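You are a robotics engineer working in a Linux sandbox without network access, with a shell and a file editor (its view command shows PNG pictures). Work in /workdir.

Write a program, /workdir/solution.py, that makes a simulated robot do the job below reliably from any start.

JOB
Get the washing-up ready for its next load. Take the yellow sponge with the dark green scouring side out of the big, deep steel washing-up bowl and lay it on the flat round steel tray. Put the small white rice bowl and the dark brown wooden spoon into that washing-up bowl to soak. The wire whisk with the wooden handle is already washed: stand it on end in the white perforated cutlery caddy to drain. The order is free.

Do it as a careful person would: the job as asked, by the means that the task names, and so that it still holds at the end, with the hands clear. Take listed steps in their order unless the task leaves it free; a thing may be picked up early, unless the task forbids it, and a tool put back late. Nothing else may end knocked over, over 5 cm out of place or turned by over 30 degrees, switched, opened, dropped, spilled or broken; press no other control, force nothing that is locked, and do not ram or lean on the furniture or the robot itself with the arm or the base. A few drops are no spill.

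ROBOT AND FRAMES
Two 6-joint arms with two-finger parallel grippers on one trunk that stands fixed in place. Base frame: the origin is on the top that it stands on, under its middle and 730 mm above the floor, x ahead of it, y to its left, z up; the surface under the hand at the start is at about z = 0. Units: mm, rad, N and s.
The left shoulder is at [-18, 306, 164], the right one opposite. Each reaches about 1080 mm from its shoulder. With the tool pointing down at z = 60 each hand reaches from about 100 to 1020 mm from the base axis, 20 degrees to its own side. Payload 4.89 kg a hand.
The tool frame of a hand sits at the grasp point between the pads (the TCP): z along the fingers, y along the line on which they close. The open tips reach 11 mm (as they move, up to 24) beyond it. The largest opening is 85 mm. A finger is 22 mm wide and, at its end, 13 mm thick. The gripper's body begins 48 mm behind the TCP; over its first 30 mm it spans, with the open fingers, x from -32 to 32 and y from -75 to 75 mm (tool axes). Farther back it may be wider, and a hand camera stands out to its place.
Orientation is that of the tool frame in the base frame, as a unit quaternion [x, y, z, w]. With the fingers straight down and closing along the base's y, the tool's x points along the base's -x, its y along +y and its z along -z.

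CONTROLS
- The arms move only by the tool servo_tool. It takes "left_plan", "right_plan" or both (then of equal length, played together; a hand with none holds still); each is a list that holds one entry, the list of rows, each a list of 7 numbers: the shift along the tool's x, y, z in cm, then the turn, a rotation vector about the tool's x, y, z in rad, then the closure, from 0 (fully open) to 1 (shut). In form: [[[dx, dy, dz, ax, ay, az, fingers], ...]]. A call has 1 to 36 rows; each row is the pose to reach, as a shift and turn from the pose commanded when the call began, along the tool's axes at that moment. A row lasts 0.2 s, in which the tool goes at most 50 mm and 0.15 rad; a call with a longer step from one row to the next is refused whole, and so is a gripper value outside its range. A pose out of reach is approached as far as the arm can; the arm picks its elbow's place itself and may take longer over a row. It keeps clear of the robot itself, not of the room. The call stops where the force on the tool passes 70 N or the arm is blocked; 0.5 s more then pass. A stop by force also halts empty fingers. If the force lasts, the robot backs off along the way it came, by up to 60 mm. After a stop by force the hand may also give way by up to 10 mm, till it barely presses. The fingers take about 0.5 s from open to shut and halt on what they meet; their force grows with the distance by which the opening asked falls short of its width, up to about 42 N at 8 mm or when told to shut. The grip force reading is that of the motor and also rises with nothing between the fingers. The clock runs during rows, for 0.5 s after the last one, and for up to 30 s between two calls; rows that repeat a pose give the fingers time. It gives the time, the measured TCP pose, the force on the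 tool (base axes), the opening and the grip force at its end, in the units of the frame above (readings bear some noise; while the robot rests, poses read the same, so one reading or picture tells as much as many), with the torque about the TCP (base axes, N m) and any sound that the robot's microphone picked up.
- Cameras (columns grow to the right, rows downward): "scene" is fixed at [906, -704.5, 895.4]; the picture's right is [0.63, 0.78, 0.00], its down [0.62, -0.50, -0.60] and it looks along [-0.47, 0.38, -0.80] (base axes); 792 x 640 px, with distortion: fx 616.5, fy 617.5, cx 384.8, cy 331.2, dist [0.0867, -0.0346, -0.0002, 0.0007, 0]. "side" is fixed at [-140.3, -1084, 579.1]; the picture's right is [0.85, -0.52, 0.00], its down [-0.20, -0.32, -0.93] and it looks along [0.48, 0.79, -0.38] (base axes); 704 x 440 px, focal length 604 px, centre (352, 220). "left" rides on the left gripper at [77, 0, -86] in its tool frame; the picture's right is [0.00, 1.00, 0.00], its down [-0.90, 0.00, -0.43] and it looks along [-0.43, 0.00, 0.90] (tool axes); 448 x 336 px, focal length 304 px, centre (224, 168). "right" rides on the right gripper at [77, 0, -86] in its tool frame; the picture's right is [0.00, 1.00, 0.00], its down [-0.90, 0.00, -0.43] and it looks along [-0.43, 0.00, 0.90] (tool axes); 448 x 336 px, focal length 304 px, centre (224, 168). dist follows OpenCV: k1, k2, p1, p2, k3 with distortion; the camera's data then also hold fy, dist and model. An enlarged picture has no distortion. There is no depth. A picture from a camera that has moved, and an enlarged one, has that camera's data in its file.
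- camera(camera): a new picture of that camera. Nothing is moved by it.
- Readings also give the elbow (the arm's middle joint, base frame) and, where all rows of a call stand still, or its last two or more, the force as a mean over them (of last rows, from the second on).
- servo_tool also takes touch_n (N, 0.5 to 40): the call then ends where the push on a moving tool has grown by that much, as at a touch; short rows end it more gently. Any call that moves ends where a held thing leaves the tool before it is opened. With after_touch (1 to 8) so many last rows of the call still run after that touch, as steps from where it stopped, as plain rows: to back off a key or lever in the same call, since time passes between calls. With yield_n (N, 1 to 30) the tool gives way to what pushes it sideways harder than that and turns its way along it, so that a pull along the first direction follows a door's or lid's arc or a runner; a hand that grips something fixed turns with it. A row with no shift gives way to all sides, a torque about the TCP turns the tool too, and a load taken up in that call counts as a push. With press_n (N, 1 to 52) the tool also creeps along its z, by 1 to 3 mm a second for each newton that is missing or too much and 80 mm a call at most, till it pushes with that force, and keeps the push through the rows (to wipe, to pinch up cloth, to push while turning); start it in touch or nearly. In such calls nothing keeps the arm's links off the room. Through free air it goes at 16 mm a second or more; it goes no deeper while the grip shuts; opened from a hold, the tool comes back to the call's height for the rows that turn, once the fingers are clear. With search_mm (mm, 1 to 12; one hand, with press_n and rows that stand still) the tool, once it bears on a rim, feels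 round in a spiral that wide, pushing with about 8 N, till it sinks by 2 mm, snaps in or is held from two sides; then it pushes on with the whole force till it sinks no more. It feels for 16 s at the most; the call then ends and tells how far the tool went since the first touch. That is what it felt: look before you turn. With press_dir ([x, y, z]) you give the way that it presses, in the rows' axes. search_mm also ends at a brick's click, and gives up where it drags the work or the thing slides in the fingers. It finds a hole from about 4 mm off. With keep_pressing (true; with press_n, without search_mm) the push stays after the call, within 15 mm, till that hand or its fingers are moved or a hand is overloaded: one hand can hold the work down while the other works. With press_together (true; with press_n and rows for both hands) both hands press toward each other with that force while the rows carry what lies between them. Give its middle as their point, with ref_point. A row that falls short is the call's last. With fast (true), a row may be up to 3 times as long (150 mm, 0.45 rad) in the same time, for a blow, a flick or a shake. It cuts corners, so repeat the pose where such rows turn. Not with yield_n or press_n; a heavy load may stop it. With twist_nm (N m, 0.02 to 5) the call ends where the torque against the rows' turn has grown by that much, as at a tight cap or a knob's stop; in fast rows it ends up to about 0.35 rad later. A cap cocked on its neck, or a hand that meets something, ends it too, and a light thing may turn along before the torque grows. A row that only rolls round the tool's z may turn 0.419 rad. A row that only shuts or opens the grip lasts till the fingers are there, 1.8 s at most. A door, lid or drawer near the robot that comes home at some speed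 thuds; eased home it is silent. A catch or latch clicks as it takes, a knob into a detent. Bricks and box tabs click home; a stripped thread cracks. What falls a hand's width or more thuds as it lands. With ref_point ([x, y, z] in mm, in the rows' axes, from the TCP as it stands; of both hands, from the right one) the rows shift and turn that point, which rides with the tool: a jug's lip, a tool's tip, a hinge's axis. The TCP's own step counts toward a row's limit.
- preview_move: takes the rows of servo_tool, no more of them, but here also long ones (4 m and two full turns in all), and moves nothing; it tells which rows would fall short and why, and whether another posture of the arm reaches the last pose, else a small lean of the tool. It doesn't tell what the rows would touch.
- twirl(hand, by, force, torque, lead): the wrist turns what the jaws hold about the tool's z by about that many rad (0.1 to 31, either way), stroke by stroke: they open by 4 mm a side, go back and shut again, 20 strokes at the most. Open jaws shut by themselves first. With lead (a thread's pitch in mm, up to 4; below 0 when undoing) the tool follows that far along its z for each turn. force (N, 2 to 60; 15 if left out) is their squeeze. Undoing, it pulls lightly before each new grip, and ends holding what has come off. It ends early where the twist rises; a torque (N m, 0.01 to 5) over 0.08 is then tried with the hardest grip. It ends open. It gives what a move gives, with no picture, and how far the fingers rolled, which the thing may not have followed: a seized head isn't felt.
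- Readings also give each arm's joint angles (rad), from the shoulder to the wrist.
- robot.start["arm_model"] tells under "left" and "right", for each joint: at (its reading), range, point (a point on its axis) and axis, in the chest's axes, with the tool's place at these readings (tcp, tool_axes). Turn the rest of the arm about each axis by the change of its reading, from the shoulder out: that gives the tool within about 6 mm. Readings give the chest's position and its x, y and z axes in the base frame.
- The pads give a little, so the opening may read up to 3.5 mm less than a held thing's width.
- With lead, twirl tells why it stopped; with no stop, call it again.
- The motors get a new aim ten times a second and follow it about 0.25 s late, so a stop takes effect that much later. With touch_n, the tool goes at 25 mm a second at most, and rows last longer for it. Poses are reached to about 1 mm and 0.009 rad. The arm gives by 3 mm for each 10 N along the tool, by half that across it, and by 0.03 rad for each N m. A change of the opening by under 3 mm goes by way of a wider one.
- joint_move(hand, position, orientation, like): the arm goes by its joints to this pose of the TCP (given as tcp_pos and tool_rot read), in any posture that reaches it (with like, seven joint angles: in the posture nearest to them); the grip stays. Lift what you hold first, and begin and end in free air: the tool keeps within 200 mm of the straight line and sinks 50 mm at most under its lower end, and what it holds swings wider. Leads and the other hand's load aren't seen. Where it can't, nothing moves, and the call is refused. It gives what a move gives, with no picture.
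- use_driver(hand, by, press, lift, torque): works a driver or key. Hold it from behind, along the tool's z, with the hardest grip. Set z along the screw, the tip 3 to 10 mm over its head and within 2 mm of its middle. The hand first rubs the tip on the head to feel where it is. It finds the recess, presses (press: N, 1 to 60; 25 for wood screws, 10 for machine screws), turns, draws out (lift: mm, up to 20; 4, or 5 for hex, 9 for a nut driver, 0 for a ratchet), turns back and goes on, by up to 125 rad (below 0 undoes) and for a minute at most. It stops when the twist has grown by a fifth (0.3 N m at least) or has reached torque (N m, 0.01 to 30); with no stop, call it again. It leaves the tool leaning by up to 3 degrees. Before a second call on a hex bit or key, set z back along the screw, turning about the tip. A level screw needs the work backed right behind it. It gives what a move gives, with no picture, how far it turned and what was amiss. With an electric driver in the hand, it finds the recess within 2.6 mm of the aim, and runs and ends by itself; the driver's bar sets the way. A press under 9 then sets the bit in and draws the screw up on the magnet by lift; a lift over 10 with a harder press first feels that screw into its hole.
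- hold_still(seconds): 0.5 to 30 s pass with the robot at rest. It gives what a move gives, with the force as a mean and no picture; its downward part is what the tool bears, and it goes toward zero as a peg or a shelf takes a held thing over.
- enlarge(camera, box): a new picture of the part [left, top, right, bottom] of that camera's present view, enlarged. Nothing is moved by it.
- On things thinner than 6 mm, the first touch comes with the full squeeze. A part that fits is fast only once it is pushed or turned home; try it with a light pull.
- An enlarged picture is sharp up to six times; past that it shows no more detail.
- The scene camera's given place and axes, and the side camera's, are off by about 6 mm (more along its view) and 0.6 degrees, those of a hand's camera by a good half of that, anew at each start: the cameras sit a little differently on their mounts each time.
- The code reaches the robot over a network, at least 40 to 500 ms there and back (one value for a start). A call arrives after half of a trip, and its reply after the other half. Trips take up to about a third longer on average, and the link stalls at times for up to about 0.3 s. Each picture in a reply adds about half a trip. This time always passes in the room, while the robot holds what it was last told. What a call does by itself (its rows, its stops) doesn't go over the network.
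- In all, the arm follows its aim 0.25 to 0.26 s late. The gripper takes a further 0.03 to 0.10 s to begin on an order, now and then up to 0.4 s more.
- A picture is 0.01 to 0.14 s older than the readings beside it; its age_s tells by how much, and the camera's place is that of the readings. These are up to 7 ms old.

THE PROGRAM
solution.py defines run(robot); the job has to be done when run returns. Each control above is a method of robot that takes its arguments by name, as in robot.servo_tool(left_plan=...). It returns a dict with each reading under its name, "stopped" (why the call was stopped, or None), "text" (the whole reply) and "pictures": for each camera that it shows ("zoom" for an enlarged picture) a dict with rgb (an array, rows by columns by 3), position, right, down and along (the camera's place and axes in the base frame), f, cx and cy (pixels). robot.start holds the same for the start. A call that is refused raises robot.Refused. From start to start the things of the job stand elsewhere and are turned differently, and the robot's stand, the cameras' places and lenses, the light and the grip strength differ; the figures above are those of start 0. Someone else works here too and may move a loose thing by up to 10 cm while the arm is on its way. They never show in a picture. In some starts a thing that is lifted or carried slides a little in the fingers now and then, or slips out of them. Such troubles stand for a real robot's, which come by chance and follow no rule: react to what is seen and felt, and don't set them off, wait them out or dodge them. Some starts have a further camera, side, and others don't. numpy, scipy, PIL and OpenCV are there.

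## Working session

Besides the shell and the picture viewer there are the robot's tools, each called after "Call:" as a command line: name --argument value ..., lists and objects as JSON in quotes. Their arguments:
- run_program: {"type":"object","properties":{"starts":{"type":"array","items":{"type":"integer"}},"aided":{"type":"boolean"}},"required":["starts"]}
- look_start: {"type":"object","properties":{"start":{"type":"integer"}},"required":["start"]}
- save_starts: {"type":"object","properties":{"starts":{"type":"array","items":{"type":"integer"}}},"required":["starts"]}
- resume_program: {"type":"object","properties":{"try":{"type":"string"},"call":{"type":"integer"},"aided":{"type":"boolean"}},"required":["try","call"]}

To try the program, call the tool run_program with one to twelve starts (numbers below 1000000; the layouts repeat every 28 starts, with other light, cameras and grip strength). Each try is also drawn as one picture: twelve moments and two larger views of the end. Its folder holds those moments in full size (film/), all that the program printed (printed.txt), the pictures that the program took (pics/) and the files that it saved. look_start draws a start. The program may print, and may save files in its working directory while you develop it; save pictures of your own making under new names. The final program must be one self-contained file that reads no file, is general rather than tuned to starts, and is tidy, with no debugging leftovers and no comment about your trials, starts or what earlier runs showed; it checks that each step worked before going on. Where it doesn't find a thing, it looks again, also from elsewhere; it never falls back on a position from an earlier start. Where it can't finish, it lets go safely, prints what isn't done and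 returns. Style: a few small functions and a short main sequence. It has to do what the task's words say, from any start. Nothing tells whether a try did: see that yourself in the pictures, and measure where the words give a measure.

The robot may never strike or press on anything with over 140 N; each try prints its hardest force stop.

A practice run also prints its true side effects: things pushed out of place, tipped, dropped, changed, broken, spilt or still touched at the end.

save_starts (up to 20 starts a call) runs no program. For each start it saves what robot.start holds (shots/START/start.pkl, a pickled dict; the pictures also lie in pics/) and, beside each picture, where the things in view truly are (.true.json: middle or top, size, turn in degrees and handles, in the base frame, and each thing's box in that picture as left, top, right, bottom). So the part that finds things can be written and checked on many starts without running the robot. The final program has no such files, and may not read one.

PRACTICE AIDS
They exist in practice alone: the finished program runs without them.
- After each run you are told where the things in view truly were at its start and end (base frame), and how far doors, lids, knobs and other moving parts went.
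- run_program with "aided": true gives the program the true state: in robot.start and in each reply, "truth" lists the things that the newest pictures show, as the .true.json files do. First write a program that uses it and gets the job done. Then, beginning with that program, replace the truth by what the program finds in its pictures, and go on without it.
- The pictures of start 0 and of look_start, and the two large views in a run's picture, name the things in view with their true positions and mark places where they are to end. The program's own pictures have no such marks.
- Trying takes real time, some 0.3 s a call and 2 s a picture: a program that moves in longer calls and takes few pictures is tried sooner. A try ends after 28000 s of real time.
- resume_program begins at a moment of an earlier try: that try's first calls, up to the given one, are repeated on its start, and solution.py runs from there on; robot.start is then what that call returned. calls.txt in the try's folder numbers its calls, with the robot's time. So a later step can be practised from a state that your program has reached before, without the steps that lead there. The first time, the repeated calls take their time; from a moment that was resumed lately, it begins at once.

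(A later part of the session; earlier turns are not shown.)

View /tmp/chk1026.png

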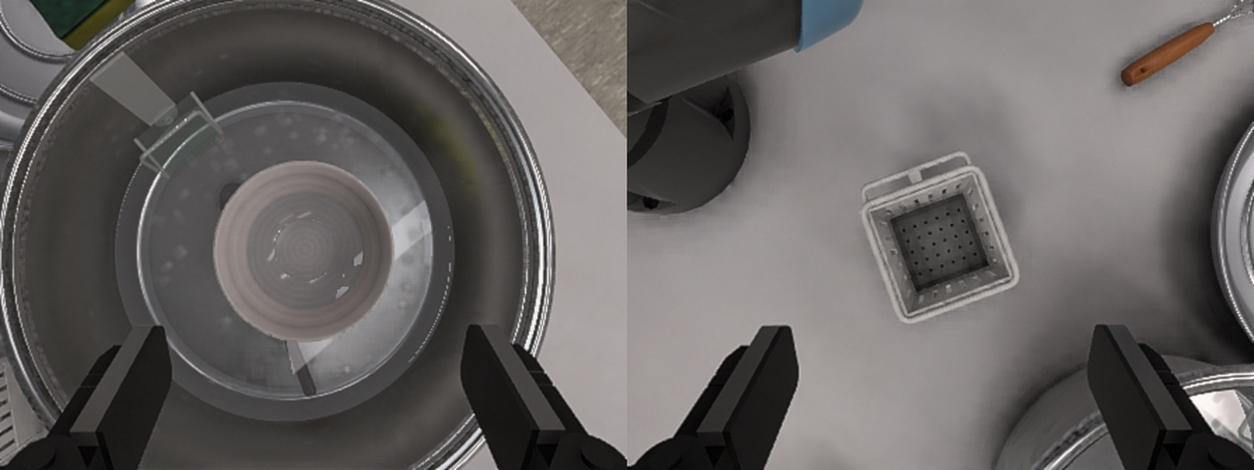

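Call:
run_program --starts '[1036,1037,1038,1039,1040,1041,1042,1043,1044,1045,1046,1047]'

```text
start 1036: the program ran to its end; ended at 278 s after 99 calls; force stops 0; side effects: none; picture: runs/049_start1036/film.png
truly, at the start (base frame, mm): scouring sponge middle [645.0, -521.0, 41.0]; round steel tray top [585.0, -200.0, 3.0], turned -90.0 degrees; rice bowl middle [65.0, -146.0, 31.0], turned -167.0 degrees; steel washing bowl top [595.0, -527.0, 3.0], turned -90.0 degrees; wooden eating spoon middle [255.0, -431.0, 4.0], turned 45.0 degrees; wire egg whisk middle [388.0, -246.0, 9.0], turned -90.0 degrees; cutlery caddy top [302.0, -214.0, 2.0], turned 68.0 degrees; plastic cup middle [400.0, -750.0, 56.0], turned -90.0 degrees; measuring jug middle [500.0, 120.0, 73.0], turned 60.0 degrees; lid middle [595.0, 255.0, 282.0], turned 90.0 degrees; steel washing bowl middle [595.0, -507.0, 69.0], turned -90.0 degrees; cutlery caddy middle [304.0, -209.0, 54.0], turned 66.0 degrees; round steel tray middle [585.0, -200.0, 20.0], turned -90.0 degrees; olive oil bottle middle [595.0, 255.0, 144.0], turned 90.0 degrees
truly, at the end (base frame, mm): scouring sponge middle [596.0, -205.0, 24.0]; round steel tray top [585.0, -200.0, 3.0], turned -90.0 degrees; rice bowl middle [609.0, -510.0, 35.0], turned 18.0 degrees; steel washing bowl top [595.0, -527.0, 3.0], turned -90.0 degrees; wooden eating spoon middle [567.0, -495.0, 8.0], turned 55.0 degrees; wire egg whisk middle [311.0, -218.0, 92.0], turned 38.0 degrees; cutlery caddy top [302.0, -214.0, 2.0], turned 67.0 degrees; spray bottle trigger middle [198.0, 442.0, 225.0], turned to -0.0 degrees (shut 0.0, open 20.0); cutlery caddy middle [304.0, -209.0, 54.0], turned 66.0 degrees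; spray bottle middle [230.0, 460.0, 135.0], turned 30.0 degrees
truly, parts that move: spray bottle trigger turns from 0 (shut) to 20 (open) degrees: -0 at the start, -0 to -0 on the way, -0 at the end
All done.

start 1037: the program ran to its end; ended at 351 s after 123 calls; force stops 0; side effects: none; picture: runs/049_start1037/film.png
truly, at the start (base frame, mm): scouring sponge middle [645.0, -421.0, 41.0]; round steel tray top [585.0, -100.0, 3.0], turned -90.0 degrees; rice bowl middle [130.0, -232.0, 31.0], turned -177.0 degrees; steel washing bowl top [595.0, -427.0, 3.0], turned -90.0 degrees; wooden eating spoon middle [253.0, -43.0, 4.0], turned -132.0 degrees; wire egg whisk middle [380.0, -129.0, 9.0], turned 90.0 degrees; cutlery caddy top [326.0, -461.0, 2.0], turned 69.0 degrees; plastic cup middle [400.0, -650.0, 56.0], turned -90.0 degrees; steel washing bowl middle [595.0, -407.0, 69.0], turned -90.0 degrees; chopping board middle [515.0, -893.0, 160.0], turned 0.0 degrees; chopping board middle [525.0, -893.0, 160.0], turned 0.0 degrees; cutlery caddy middle [328.0, -456.0, 54.0], turned 68.0 degrees; board stand middle [538.0, -888.0, 39.0], turned -90.0 degrees
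truly, at the end (base frame, mm): scouring sponge middle [597.0, -105.0, 24.0]; round steel tray top [585.0, -100.0, 3.0], turned -90.0 degrees; rice bowl middle [593.0, -420.0, 35.0], turned -114.0 degrees; steel washing bowl top [595.0, -427.0, 3.0], turned -90.0 degrees; wooden eating spoon middle [606.0, -383.0, 8.0], turned 165.0 degrees; wire egg whisk middle [330.0, -466.0, 92.0], turned 95.0 degrees; cutlery caddy top [331.0, -460.0, 2.0], turned 66.0 degrees; cutlery caddy middle [333.0, -455.0, 54.0], turned 65.0 degrees; plastic cup middle [400.0, -650.0, 56.0], turned -90.0 degrees; steel washing bowl middle [595.0, -407.0, 69.0], turned -90.0 degrees
whisk: the whisk has moved
All done.

start 1038: the program ran to its end; ended at 316 s after 117 calls; force stops 0; side effects: none; picture: runs/049_start1038/film.png
truly, at the start (base frame, mm): scouring sponge middle [645.0, -421.0, 41.0]; round steel tray top [585.0, -100.0, 3.0], turned -90.0 degrees; rice bowl middle [100.0, -242.0, 31.0], turned -72.0 degrees; steel washing bowl top [595.0, -427.0, 3.0], turned -90.0 degrees; wooden eating spoon middle [300.0, -130.0, 4.0], turned -90.0 degrees; wire egg whisk middle [366.0, -67.0, 9.0], turned 95.0 degrees; cutlery caddy top [365.0, -339.0, 2.0], turned 77.0 degrees; round steel tray middle [585.0, -100.0, 20.0], turned -90.0 degrees; measuring jug middle [500.0, 220.0, 73.0], turned 60.0 degrees; plastic cup middle [400.0, -650.0, 56.0], turned -90.0 degrees; lid middle [595.0, 355.0, 282.0], turned 90.0 degrees; cutlery caddy middle [366.0, -334.0, 54.0], turned 76.0 degrees; steel washing bowl middle [595.0, -407.0, 69.0], turned -90.0 degrees
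truly, at the end (base frame, mm): scouring sponge middle [600.0, -102.0, 24.0]; round steel tray top [585.0, -100.0, 3.0], turned -90.0 degrees; rice bowl middle [601.0, -422.0, 35.0], turned -42.0 degrees; steel washing bowl top [595.0, -427.0, 3.0], turned -90.0 degrees; wooden eating spoon middle [584.0, -380.0, 8.0], turned -150.0 degrees; wire egg whisk middle [364.0, -345.0, 92.0], turned -148.0 degrees; cutlery caddy top [365.0, -339.0, 2.0], turned 77.0 degrees; cutlery caddy middle [366.0, -334.0, 54.0], turned 76.0 degrees; steel washing bowl middle [595.0, -407.0, 69.0], turned -90.0 degrees; lid middle [595.0, 355.0, 282.0], turned 90.0 degrees; spray bottle middle [230.0, 560.0, 135.0], turned 30.0 degrees; plastic cup middle [400.0, -650.0, 56.0], turned -90.0 degrees
whisk: stopped in row 8 (right hand): the held thing left the tool; the commanded pose is now the measured one
All done.

start 1039: the program ran to its end; ended at 377 s after 124 calls; force stops 0; side effects: none; picture: runs/049_start1039/film.png
truly, at the start (base frame, mm): scouring sponge middle [595.0, -471.0, 41.0]; round steel tray top [672.0, -106.0, 3.0], turned 87.0 degrees; rice bowl middle [52.0, -181.0, 31.0], turned -123.0 degrees; steel washing bowl top [545.0, -477.0, 3.0], turned -90.0 degrees; wooden eating spoon middle [242.0, -255.0, 4.0], turned 121.0 degrees; wire egg whisk middle [420.0, -79.0, 9.0], turned 76.0 degrees; cutlery caddy top [304.0, -473.0, 2.0], turned 135.0 degrees; steel washing bowl middle [545.0, -457.0, 69.0], turned -90.0 degrees; lid middle [545.0, 305.0, 282.0], turned 90.0 degrees; plastic cup middle [350.0, -700.0, 56.0], turned -90.0 degrees; cutlery caddy middle [300.0, -470.0, 54.0], turned 134.0 degrees; measuring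 jug middle [450.0, 170.0, 73.0], turned 60.0 degrees; chopping board middle [475.0, -943.0, 160.0], turned 0.0 degrees; chopping board middle [465.0, -943.0, 160.0], turned 0.0 degrees
truly, at the end (base frame, mm): scouring sponge middle [686.0, -112.0, 24.0]; round steel tray top [672.0, -106.0, 3.0], turned 87.0 degrees; rice bowl middle [564.0, -466.0, 35.0], turned 74.0 degrees; steel washing bowl top [545.0, -477.0, 3.0], turned -90.0 degrees; wooden eating spoon middle [518.0, -467.0, 8.0], turned 104.0 degrees; wire egg whisk middle [298.0, -473.0, 92.0], turned 155.0 degrees; cutlery caddy top [304.0, -473.0, 2.0], turned 135.0 degrees; cutlery caddy middle [301.0, -470.0, 54.0], turned 134.0 degrees; spray bottle trigger middle [148.0, 492.0, 225.0], turned to -0.0 degrees (shut 0.0, open 20.0); steel washing bowl middle [545.0, -457.0, 69.0], turned -90.0 degrees; lid middle [545.0, 305.0, 282.0], turned 90.0 degrees; plastic cup middle [350.0, -700.0, 56.0], turned -90.0 degrees; spray bottle middle [180.0, 510.0, 135.0], turned 30.0 degrees
truly, parts that move: spray bottle trigger turns from 0 (shut) to 20 (open) degrees: -0 at the start, -0 to -0 on the way, -0 at the end
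spoon: the spoon has moved
All done.

start 1040: the program ran to its end; ended at 480 s after 163 calls; force stops 0; side effects: none; picture: runs/049_start1040/film.png
truly, at the start (base frame, mm): scouring sponge middle [645.0, -471.0, 41.0]; round steel tray top [605.0, -99.0, 3.0], turned -1.0 degrees; rice bowl middle [76.0, -248.0, 31.0], turned 82.0 degrees; steel washing bowl top [595.0, -477.0, 3.0], turned -90.0 degrees; wooden eating spoon middle [199.0, -315.0, 4.0], turned 92.0 degrees; wire egg whisk middle [358.0, -190.0, 9.0], turned -82.0 degrees; cutlery caddy top [294.0, -438.0, 2.0], turned 123.0 degrees; plastic cup middle [400.0, -700.0, 56.0], turned -90.0 degrees; chopping board middle [515.0, -943.0, 160.0], turned 0.0 degrees; chopping board middle [525.0, -943.0, 160.0], turned 0.0 degrees; measuring jug middle [500.0, 170.0, 73.0], turned 60.0 degrees; round steel tray middle [605.0, -99.0, 20.0], turned -1.0 degrees; steel washing bowl middle [595.0, -457.0, 69.0], turned -90.0 degrees; cutlery caddy middle [291.0, -434.0, 54.0], turned 122.0 degrees; board stand middle [537.0, -938.0, 39.0], turned -90.0 degrees
truly, at the end (base frame, mm): scouring sponge middle [614.0, -92.0, 24.0]; round steel tray top [605.0, -99.0, 3.0], turned -1.0 degrees; rice bowl middle [578.0, -455.0, 35.0], turned 28.0 degrees; steel washing bowl top [595.0, -477.0, 3.0], turned -90.0 degrees; wooden eating spoon middle [534.0, -426.0, 69.0], turned 84.0 degrees; wire egg whisk middle [285.0, -442.0, 92.0], turned -162.0 degrees; cutlery caddy top [294.0, -438.0, 2.0], turned 123.0 degrees; steel washing bowl middle [595.0, -457.0, 69.0], turned -90.0 degrees; cutlery caddy middle [291.0, -434.0, 54.0], turned 122.0 degrees; plastic cup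 middle [400.0, -700.0, 56.0], turned -90.0 degrees
spoon: the fingers missed the spoon
spoon: there is no room to move the spoon
whisk: stopped in row 1 (right hand): the held thing left the tool; the commanded pose is now the measured one
spoon: the fingers missed the spoon
All done.

start 1041: the program ran to its end; ended at 354 s after 129 calls; force stops 0; side effects: none; picture: runs/049_start1041/film.png
truly, at the start (base frame, mm): scouring sponge middle [645.0, -421.0, 41.0]; round steel tray top [585.0, -100.0, 3.0], turned -90.0 degrees; rice bowl middle [40.0, -192.0, 31.0], turned 89.0 degrees; steel washing bowl top [595.0, -427.0, 3.0], turned -90.0 degrees; wooden eating spoon middle [244.0, -141.0, 4.0], turned 112.0 degrees; wire egg whisk middle [404.0, -67.0, 9.0], turned 88.0 degrees; cutlery caddy top [291.0, -355.0, 2.0], turned -179.0 degrees; plastic cup middle [400.0, -650.0, 56.0], turned -90.0 degrees; chopping board middle [515.0, -893.0, 160.0], turned 0.0 degrees; steel washing bowl middle [595.0, -407.0, 69.0], turned -90.0 degrees; chopping board middle [525.0, -893.0, 160.0], turned 0.0 degrees; round steel tray middle [585.0, -100.0, 20.0], turned -90.0 degrees; measuring jug middle [500.0, 220.0, 73.0], turned 60.0 degrees; board stand middle [538.0, -888.0, 39.0], turned -90.0 degrees
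truly, at the end (base frame, mm): scouring sponge middle [605.0, -98.0, 24.0]; round steel tray top [595.0, -96.0, 3.0], turned -91.0 degrees; rice bowl middle [612.0, -409.0, 35.0], turned -88.0 degrees; steel washing bowl top [595.0, -427.0, 3.0], turned -90.0 degrees; wooden eating spoon middle [566.0, -418.0, 8.0], turned 104.0 degrees; wire egg whisk middle [286.0, -364.0, 92.0], turned -128.0 degrees; cutlery caddy top [291.0, -355.0, 2.0], turned -179.0 degrees; cutlery caddy middle [286.0, -355.0, 54.0], turned 180.0 degrees; steel washing bowl middle [595.0, -407.0, 69.0], turned -90.0 degrees
spoon: the fingers missed the spoon
All done.

start 1042: the program ran to its end; ended at 873 s after 272 calls; force stops 0; side effects: none; picture: runs/049_start1042/film.png
truly, at the start (base frame, mm): scouring sponge middle [645.0, -521.0, 41.0]; round steel tray top [585.0, -200.0, 3.0], turned -90.0 degrees; rice bowl middle [132.0, -210.0, 31.0], turned 57.0 degrees; steel washing bowl top [595.0, -527.0, 3.0], turned -90.0 degrees; wooden eating spoon middle [300.0, -230.0, 4.0], turned -90.0 degrees; wire egg whisk middle [388.0, -246.0, 9.0], turned -90.0 degrees; cutlery caddy top [248.0, -518.0, 2.0], turned -9.0 degrees; measuring jug middle [500.0, 120.0, 73.0], turned 60.0 degrees; cutlery caddy middle [253.0, -519.0, 54.0], turned -10.0 degrees; plastic cup middle [400.0, -750.0, 56.0], turned -90.0 degrees; lid middle [595.0, 255.0, 282.0], turned 90.0 degrees; steel washing bowl middle [595.0, -507.0, 69.0], turned -90.0 degrees; tea towel middle [248.0, 120.0, 3.0]; round steel tray middle [585.0, -200.0, 20.0], turned -90.0 degrees
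truly, at the end (base frame, mm): scouring sponge middle [601.0, -184.0, 24.0]; round steel tray top [583.0, -201.0, 3.0], turned -90.0 degrees; rice bowl middle [583.0, -501.0, 35.0], turned -6.0 degrees; steel washing bowl top [607.0, -549.0, 3.0], turned -90.0 degrees; wooden eating spoon middle [665.0, -578.0, 8.0], turned -127.0 degrees; wire egg whisk middle [244.0, -524.0, 92.0], turned -49.0 degrees; cutlery caddy top [248.0, -518.0, 2.0], turned -9.0 degrees; tea towel middle [248.0, 120.0, 3.0]; spray bottle middle [230.0, 460.0, 135.0], turned 30.0 degrees; lid middle [595.0, 255.0, 282.0], turned 90.0 degrees
spoon: the fingers missed the spoon
spoon: stopped in row 11 (right hand): the held thing left the tool; the commanded pose is now the measured one
spoon: there is no room to move the spoon
spoon: the fingers missed the spoon
spoon: the fingers missed the spoon
spoon: the fingers missed the spoon
spoon: the fingers missed the spoon
spoon: the spoon is nowhere to be seen
Not done: spoon

start 1043: the program ran to its end; ended at 340 s after 118 calls; force stops 0; side effects: none; picture: runs/049_start1043/film.png
truly, at the start (base frame, mm): scouring sponge middle [645.0, -421.0, 41.0]; round steel tray top [585.0, -100.0, 3.0], turned -90.0 degrees; rice bowl middle [19.0, -241.0, 31.0], turned 88.0 degrees; steel washing bowl top [595.0, -427.0, 3.0], turned -90.0 degrees; wooden eating spoon middle [322.0, -226.0, 4.0], turned 148.0 degrees; wire egg whisk middle [163.0, -89.0, 9.0], turned -90.0 degrees; cutlery caddy top [256.0, -389.0, 2.0], turned 45.0 degrees; cutlery caddy middle [259.0, -386.0, 54.0], turned 44.0 degrees; plastic cup middle [400.0, -650.0, 56.0], turned -90.0 degrees; steel washing bowl middle [595.0,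 -407.0, 69.0], turned -90.0 degrees; lid middle [595.0, 355.0, 282.0], turned 90.0 degrees
truly, at the end (base frame, mm): scouring sponge middle [608.0, -105.0, 24.0]; round steel tray top [585.0, -100.0, 3.0], turned -90.0 degrees; rice bowl middle [609.0, -397.0, 35.0], turned -126.0 degrees; steel washing bowl top [595.0, -427.0, 3.0], turned -90.0 degrees; wooden eating spoon middle [577.0, -427.0, 8.0], turned 135.0 degrees; wire egg whisk middle [250.0, -395.0, 92.0], turned 104.0 degrees; cutlery caddy top [256.0, -389.0, 2.0], turned 45.0 degrees; cutlery caddy middle [259.0, -386.0, 54.0], turned 44.0 degrees; lid middle [595.0, 355.0, 282.0], turned 90.0 degrees; spray bottle middle [230.0, 560.0, 135.0], turned 30.0 degrees; plastic cup middle [400.0, -650.0, 56.0], turned -90.0 degrees; steel washing bowl middle [595.0, -407.0, 69.0], turned -90.0 degrees
All done.

start 1044: the program ran to its end; ended at 341 s after 116 calls; force stops 0; side effects: none; picture: runs/049_start1044/film.png
truly, at the start (base frame, mm): scouring sponge middle [645.0, -421.0, 41.0]; round steel tray top [712.0, -62.0, 3.0], turned 84.0 degrees; rice bowl middle [130.0, -239.0, 31.0], turned 119.0 degrees; steel washing bowl top [595.0, -427.0, 3.0], turned -90.0 degrees; wooden eating spoon middle [349.0, -57.0, 4.0], turned -89.0 degrees; wire egg whisk middle [476.0, -43.0, 9.0], turned -117.0 degrees; lid middle [595.0, 355.0, 282.0], turned 90.0 degrees; plastic cup middle [400.0, -650.0, 56.0], turned -90.0 degrees; measuring jug middle [500.0, 220.0, 73.0], turned 60.0 degrees; steel washing bowl middle [595.0, -407.0, 69.0], turned -90.0 degrees; chopping board middle [515.0, -893.0, 160.0], turned 0.0 degrees
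truly, at the end (base frame, mm): scouring sponge middle [725.0, -66.0, 24.0]; round steel tray top [712.0, -62.0, 3.0], turned 84.0 degrees; rice bowl middle [590.0, -420.0, 35.0], turned 139.0 degrees; steel washing bowl top [595.0, -427.0, 3.0], turned -90.0 degrees; wooden eating spoon middle [598.0, -378.0, 8.0], turned -180.0 degrees; wire egg whisk middle [340.0, -240.0, 92.0], turned 86.0 degrees; spray bottle trigger middle [198.0, 542.0, 225.0], turned to -0.0 degrees (shut 0.0, open 20.0); cutlery caddy middle [338.0, -238.0, 54.0], turned -111.0 degrees; lid middle [595.0, 355.0, 282.0], turned 90.0 degrees; spray bottle middle [230.0, 560.0, 135.0], turned 30.0 degrees; steel washing bowl middle [595.0, -407.0, 69.0], turned -90.0 degrees
truly, parts that move: spray bottle trigger turns from 0 (shut) to 20 (open) degrees: -0 at the start, -0 to -0 on the way, -0 at the end
All done.

start 1045: the program ran to its end; ended at 320 s after 122 calls; force stops 0; side effects: none; picture: runs/049_start1045/film.png
truly, at the start (base frame, mm): scouring sponge middle [645.0, -421.0, 41.0]; round steel tray top [585.0, -100.0, 3.0], turned -90.0 degrees; rice bowl middle [144.0, -167.0, 31.0], turned -39.0 degrees; steel washing bowl top [595.0, -427.0, 3.0], turned -90.0 degrees; wooden eating spoon middle [300.0, -130.0, 4.0], turned -90.0 degrees; wire egg whisk middle [289.0, 24.0, 9.0], turned 179.0 degrees; cutlery caddy top [288.0, -349.0, 2.0], turned 105.0 degrees; plastic cup middle [400.0, -650.0, 56.0], turned -90.0 degrees; chopping board middle [516.0, -893.0, 160.0], turned 0.0 degrees; chopping board middle [525.0, -893.0, 160.0], turned 0.0 degrees; steel washing bowl middle [595.0, -407.0, 69.0], turned -90.0 degrees; measuring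 jug middle [500.0, 220.0, 73.0], turned 60.0 degrees
truly, at the end (base frame, mm): scouring sponge middle [600.0, -103.0, 24.0]; round steel tray top [585.0, -100.0, 3.0], turned -90.0 degrees; rice bowl middle [605.0, -424.0, 35.0], turned 31.0 degrees; steel washing bowl top [595.0, -427.0, 3.0], turned -90.0 degrees; wooden eating spoon middle [588.0, -383.0, 8.0], turned -150.0 degrees; wire egg whisk middle [288.0, -359.0, 92.0], turned 73.0 degrees; cutlery caddy top [288.0, -349.0, 2.0], turned 105.0 degrees; cutlery caddy middle [287.0, -344.0, 54.0], turned 104.0 degrees; steel washing bowl middle [595.0, -407.0, 69.0], turned -90.0 degrees
whisk: the fingers missed the whisk
All done.

start 1046: the program ran to its end; ended at 328 s after 116 calls; force stops 0; side effects: none; picture: runs/049_start1046/film.png
truly, at the start (base frame, mm): scouring sponge middle [645.0, -421.0, 41.0]; round steel tray top [585.0, -100.0, 3.0], turned -90.0 degrees; rice bowl middle [227.0, -324.0, 31.0], turned -178.0 degrees; steel washing bowl top [595.0, -427.0, 3.0], turned -90.0 degrees; wooden eating spoon middle [300.0, -130.0, 4.0], turned -90.0 degrees; wire egg whisk middle [395.0, -368.0, 9.0], turned -85.0 degrees; cutlery caddy top [308.0, -476.0, 2.0], turned 111.0 degrees; plastic cup middle [400.0, -650.0, 56.0], turned -90.0 degrees; chopping board middle [515.0, -893.0, 160.0], turned 0.0 degrees; chopping board middle [525.0, -893.0, 160.0], turned 0.0 degrees; steel washing bowl middle [595.0, -407.0, 69.0], turned -90.0 degrees; cutlery caddy middle [306.0, -471.0, 54.0], turned 110.0 degrees; round steel tray middle [585.0, -100.0, 20.0], turned -90.0 degrees; measuring jug middle [500.0, 220.0, 73.0], turned 60.0 degrees; lid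 middle [595.0, 355.0, 282.0], turned 90.0 degrees
truly, at the end (base frame, mm): scouring sponge middle [602.0, -104.0, 24.0]; round steel tray top [585.0, -100.0, 3.0], turned -90.0 degrees; rice bowl middle [603.0, -415.0, 35.0], turned -99.0 degrees; steel washing bowl top [595.0, -427.0, 3.0], turned -90.0 degrees; wooden eating spoon middle [585.0, -382.0, 8.0], turned -150.0 degrees; wire egg whisk middle [310.0, -466.0, 92.0], turned -53.0 degrees; cutlery caddy top [308.0, -476.0, 2.0], turned 111.0 degrees; spray bottle trigger middle [198.0, 542.0, 225.0], turned to -0.0 degrees (shut 0.0, open 20.0); cutlery caddy middle [306.0, -471.0, 54.0], turned 110.0 degrees; plastic cup middle [400.0, -650.0, 56.0], turned -90.0 degrees; lid middle [595.0, 355.0, 282.0], turned 90.0 degrees; spray bottle middle [230.0, 560.0, 135.0], turned 30.0 degrees; steel washing bowl middle [595.0, -407.0, 69.0], turned -90.0 degrees
truly, parts that move: spray bottle trigger turns from 0 (shut) to 20 (open) degrees: -0 at the start, -0 to -0 on the way, -0 at the end
All done.

start 1047: the program ran to its end; ended at 341 s after 115 calls; force stops 0; side effects: none; picture: runs/049_start1047/film.png
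truly, at the start (base frame, mm): scouring sponge middle [595.0, -471.0, 41.0]; round steel tray top [535.0, -150.0, 3.0], turned -90.0 degrees; rice bowl middle [72.0, -158.0, 31.0], turned -113.0 degrees; steel washing bowl top [545.0, -477.0, 3.0], turned -90.0 degrees; wooden eating spoon middle [250.0, -180.0, 4.0], turned -90.0 degrees; wire egg whisk middle [298.0, -187.0, 9.0], turned -91.0 degrees; cutlery caddy top [299.0, -445.0, 2.0], turned 11.0 degrees; cutlery caddy middle [304.0, -444.0, 54.0], turned 10.0 degrees; plastic cup middle [350.0, -700.0, 56.0], turned -90.0 degrees; steel washing bowl middle [545.0, -457.0, 69.0], turned -90.0 degrees; measuring jug middle [450.0, 170.0, 73.0], turned 60.0 degrees
truly, at the end (base frame, mm): scouring sponge middle [548.0, -157.0, 24.0]; round steel tray top [535.0, -150.0, 3.0], turned -90.0 degrees; rice bowl middle [540.0, -471.0, 35.0], turned -57.0 degrees; steel washing bowl top [545.0, -477.0, 3.0], turned -90.0 degrees; wooden eating spoon middle [550.0, -425.0, 8.0], turned 180.0 degrees; wire egg whisk middle [297.0, -451.0, 92.0], turned -98.0 degrees; cutlery caddy top [299.0, -445.0, 2.0], turned 11.0 degrees; cutlery caddy middle [304.0, -444.0, 54.0], turned 10.0 degrees; steel washing bowl middle [545.0, -457.0, 69.0], turned -90.0 degrees; plastic cup middle [350.0, -700.0, 56.0], turned -90.0 degrees
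All done.
```

View /workdir/runs/049_start1040/film.png

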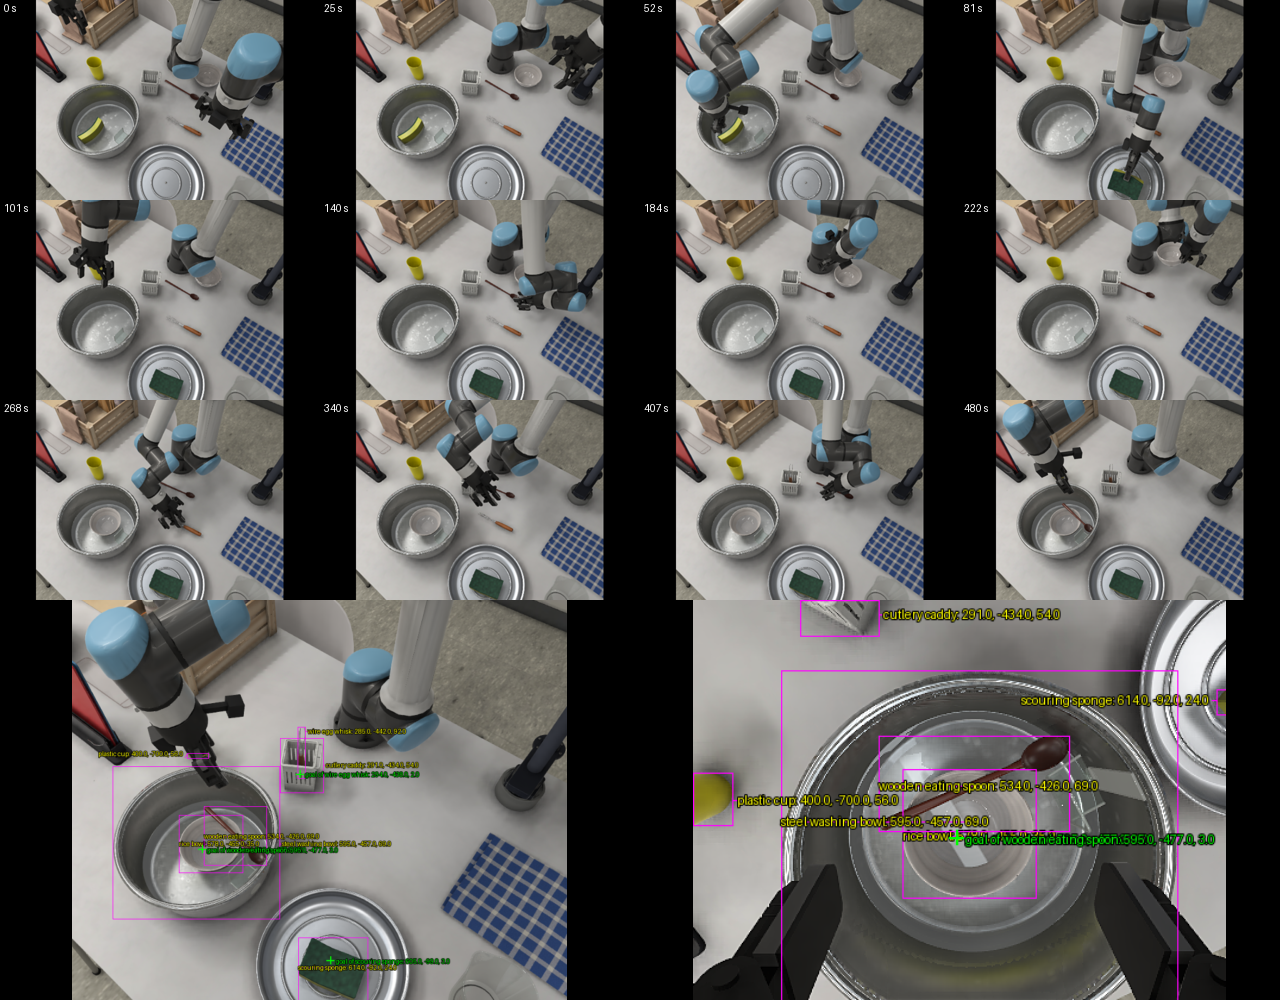

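View /workdir/runs/049_start1042/film.png

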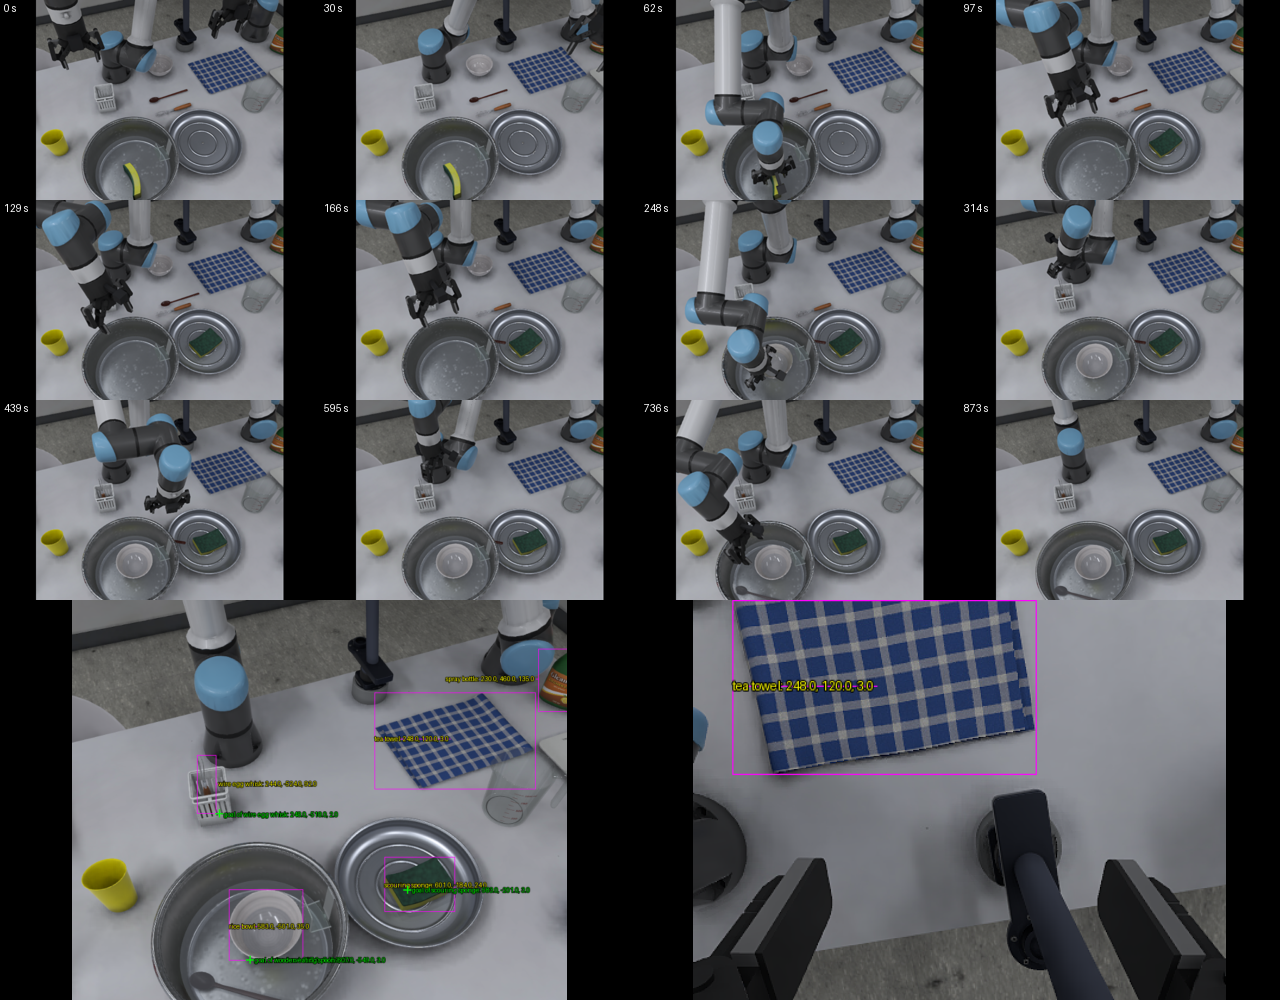

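```bash
cd /workdir
cat lk.py | head -40; cat mont.py | head -30
```

```text
"""Offline helpers for unaided runs built with shim_log.  usage: lk.py RUN:PIC[:name] ..."""
import sys,glob,json,os,time,numpy as np,cv2
from PIL import Image
from dev import load
exec(''.join(open(f'/workdir/src/{f}.py').read() for f in ('a_geom','b_arm','c_plan','d_see','d2_col','e_hand','f_job')))
def rundir(r): return r if os.path.isdir(r) else glob.glob('/workdir/runs/'+r.replace('s','_start'))[0]
def look(run,n):
    d=rundir(run); L=[json.loads(l) for l in open(d+'/looks.jsonl')][n-1]
    if 'call' in L: f=d+'/pics/%03d_right.png'%L['call']
    else: f=[x for x in sorted(glob.glob(d+'/pics/*_right.png')) if '/000_' not in x][n-1]
    pic=load(f); return pic,View(pic,np.array(L['mount']),L['gap']),{k:np.array(v) for k,v in L['things'].items()}
def draw(im,v,name,T,col=(255,0,0)):
    if name not in WAYS_TO_LIE:
        r,z={'bowl':(67,60),'basin':(160,137),'tray':(147,40),'caddy':(45,106),'jug':(59,144),'cup':(48,114)}[name]
        for p in v.project(placed(T,circle(r,60,z)))[0]:
            if np.abs(p).max()<2000: cv2.circle(im,tuple(p.round().astype(int).tolist()),0,col,-1)
        return
    B=coloured_part(name); px,s=v.project(placed(T,B[:,:3])); m=np.zeros(im.shape[:2],np.uint8)
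    for p,r in zip(px,s*B[:,3]):
        if np.abs(p).max()<2000 and r<200: cv2.circle(m,tuple((p*16).round().astype(int).tolist()),int(r*16),1,-1,shift=4)
    cv2.drawContours(im,cv2.findContours(m,cv2.RETR_EXTERNAL,cv2.CHAIN_APPROX_NONE)[0],-1,col,1)
def sheet(ims,cols,out='/tmp/m.png'):
    h,w=ims[0].shape[:2]; rows=-(-len(ims)//cols); S=np.zeros((rows*h,cols*w,3),np.uint8)
    for i,m in enumerate(ims): S[i//cols*h:(i//cols+1)*h,i%cols*w:(i%cols+1)*w]=m if m.ndim==3 else m[...,None]
    Image.fromarray(S).save(out)
def tag(im,t,y=12): cv2.putText(im,t,(2,y),0,.42,(255,0,255),1); return im
if __name__=='__main__':
    ims=[]
    for a in sys.argv[1:]:
        run,n,*name=a.split(':'); pic,v,things=look(run,int(n)); im=pic['rgb'].copy(); ims.append(tag(im,a))
        if name:
            name=name[0]; T,s=find(v,name,things); tag(im,'%.2f'%s,26)
            mm=np.dstack([sum(colour_masks(v,name))*50]*3).astype(np.uint8) if name not in RIMS else pic['rgb'].copy(); mm[~v.open]=(0,0,80)
            if name in things: draw(mm,v,name,things[name],(0,255,0))
            if T is not None: draw(mm,v,name,T)
            ims.append(mm)
    sheet(ims,min(4,len(ims)))
import sys
from PIL import Image, ImageDraw
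def mont(files,out,cols=3,w=600,labels=None):
    ims=[Image.open(f).convert('RGB') if isinstance(f,str) else Image.fromarray(f) for f in files]
    ims=[im.resize((w,int(im.height*w/im.width)),Image.LANCZOS) for im in ims]
    h=max(im.height for im in ims); rows=(len(ims)+cols-1)//cols
    W=Image.new('RGB',(w*cols,h*rows))
    for i,im in enumerate(ims):
        lab=labels[i] if labels else (files[i][-28:] if isinstance(files[i],str) else str(i))
        ImageDraw.Draw(im).text((3,3),lab,fill=(255,0,255))
        W.paste(im,(w*(i%cols),h*(i//cols)))
    W.save(out,quality=88)
if __name__=='__main__':
    mont(sys.argv[4:],sys.argv[1],int(sys.argv[2]),int(sys.argv[3]))
```

```bash
cd /workdir && export OMP_NUM_THREADS=1 OPENBLAS_NUM_THREADS=1 && ls runs/049_start1042/pics | grep right.png | tr '\n' ' '; echo; grep camera runs/049_start1042/calls.txt | tr '\n' ';'; echo; cat runs/049_start1042/pics/004_right.json; cat dev.py | head -30
```

```text
000_right.png 004_right.png 006_right.png 009_right.png 011_right.png 014_right.png 016_right.png 019_right.png 022_right.png 024_right.png 030_right.png 048_right.png 051_right.png 053_right.png 057_right.png 068_right.png 070_right.png 074_right.png 080_right.png 089_right.png 091_right.png 095_right.png 097_right.png 101_right.png 115_right.png 117_right.png 120_right.png 123_right.png 129_right.png 141_right.png 143_right.png 145_right.png 149_right.png 158_right.png 160_right.png 164_right.png 172_right.png 175_right.png 179_right.png 187_right.png 190_right.png 194_right.png 202_right.png 205_right.png 207_right.png 209_right.png 212_right.png 220_right.png 222_right.png 225_right.png 230_right.png 240_right.png 242_right.png 246_right.png 251_right.png 261_right.png 264_right.png 266_right.png 268_right.png 270_right.png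 272_right.png 274_right.png 276_right.png 278_right.png 280_right.png 282_right.png 285_right.png 287_right.png 289_right.png 291_right.png 293_right.png 295_right.png 297_right.png 300_right.png 302_right.png 304_right.png 306_right.png 308_right.png 312_right.png 
3 8.6 s camera;5 11.7 s camera;7 15.2 s camera;9 19.1 s camera;11 22.7 s camera;13 26.1 s camera;15 29.6 s camera;17 38.4 s camera;19 43.1 s camera;23 56.8 s camera;36 93.2 s camera;38 97.4 s camera;40 102.2 s camera;43 112.8 s camera;51 129.0 s camera;53 133.9 s camera;56 145.2 s camera;61 153.3 s camera;68 165.7 s camera;70 172.4 s camera;73 207.0 s camera;75 213.4 s camera;78 226.3 s camera;90 254.1 s camera;92 259.0 s camera;94 264.9 s camera;97 277.1 s camera;102 284.6 s camera;112 314.5 s camera;114 319.2 s camera;116 323.6 s camera;119 356.5 s camera;127 373.7 s camera;129 377.9 s camera;132 415.2 s camera;140 432.0 s camera;142 439.0 s camera;145 476.4 s camera;153 493.6 s camera;155 498.6 s camera;158 538.4 s camera;166 556.8 s camera;168 562.8 s camera;170 586.0 s camera;172 590.2 s camera;174 594.9 s camera;182 620.1 s camera;184 623.1 s camera;186 626.7 s camera;190 665.6 s camera;200 687.2 s camera;202 691.2 s camera;205 702.4 s camera;210 710.4 s camera;220 733.0 s camera;222 735.9 s camera;224 739.1 s camera;226 743.1 s camera;228 746.8 s camera;230 751.1 s camera;232 754.8 s camera;234 760.1 s camera;236 764.7 s camera;238 770.0 s camera;240 773.7 s camera;242 779.0 s camera;244 782.9 s camera;246 789.1 s camera;248 796.2 s camera;250 801.8 s camera;252 810.7 s camera;254 816.9 s camera;256 824.3 s camera;258 828.7 s camera;260 836.9 s camera;262 845.1 s camera;264 849.9 s camera;268 863.3 s camera;
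{"position": [601.5, -448.8, 601.0], "right": [-1.0, 0.0027, 0.0003], "down": [0.0027, 1.0, 0.0018], "along": [-0.0003, 0.0018, -1.0], "f": 303.5, "cx": 224.0, "cy": 168.0, "age_s": 0.077}import json,pickle,glob,numpy as np,cv2
from PIL import Image
def load(png):
    c=json.load(open(png.replace('.png','.json')))
    c={k:(np.array(v) if isinstance(v,list) else v) for k,v in c.items()}
    c['rgb']=np.array(Image.open(png).convert('RGB')); return c
def start(s): return pickle.load(open(f'/workdir/shots/{s}/start.pkl','rb'))
def proj(c,P):
    d=np.asarray(P,float)-c['position']; z=d@c['along']; x=d@c['right']/z; y=d@c['down']/z
    if 'dist' in c:
        k1,k2,p1,p2,k3=c['dist'][:5]; r=x*x+y*y; g=1+k1*r+k2*r*r+k3*r**3
        x,y=x*g+2*p1*x*y+p2*(r+2*x*x),y*g+p1*(r+2*y*y)+2*p2*x*y
    return np.stack([c['cx']+c['f']*x,c['cy']+c.get('fy',c['f'])*y],-1)
def ray(c,u,v):
    x=(u-c['cx'])/c['f']; y=(v-c['cy'])/c.get('fy',c['f'])
    if 'dist' in c: x,y=cv2.undistortPoints(np.array([[[x,y]]],float),np.eye(3),np.array(c['dist'],float))[0,0]
    return c['along']+x*c['right']+y*c['down']
def onz(c,u,v,z):
    d=ray(c,u,v); return c['position']+d*(z-c['position'][2])/d[2]
def rect(c,o,ex,ey,w,h,res=1.0):
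    a,b=np.meshgrid(np.arange(0,w,res),np.arange(0,h,res))
    P=np.array(o)+a[...,None]*np.array(ex)+b[...,None]*np.array(ey)
    uv=(proj(c,P)-0.5).astype(np.float32)
    return cv2.remap(c['rgb'],uv[...,0],uv[...,1],cv2.INTER_CUBIC)
def grid(im,res,step=50,o=(0,0),s=(1,1)):
    im=im.copy(); n=int(step/res)
    for i in range(0,im.shape[1],n):
        im[::3,i]=(255,0,0); cv2.putText(im,str(int(o[0]+s[0]*i*res)),(i+2,10),0,.35,(255,255,0),1)
    for i in range(0,im.shape[0],n):
        im[i,::3]=(255,0,0); cv2.putText(im,str(int(o[1]+s[1]*i*res)),(2,i+10),0,.35,(255,255,0),1)
```

```bash
cd /workdir && export OMP_NUM_THREADS=1 OPENBLAS_NUM_THREADS=1 && P=runs/049_start1042/pics; python3 mont.py /tmp/m.jpg 4 380 $P/089_right.png $P/145_right.png $P/149_right.png $P/164_right.png $P/194_right.png $P/205_right.png $P/225_right.png $P/230_right.png $P/251_right.png $P/261_right.png $P/264_right.png $P/266_right.png
```

```text
(no output)
```

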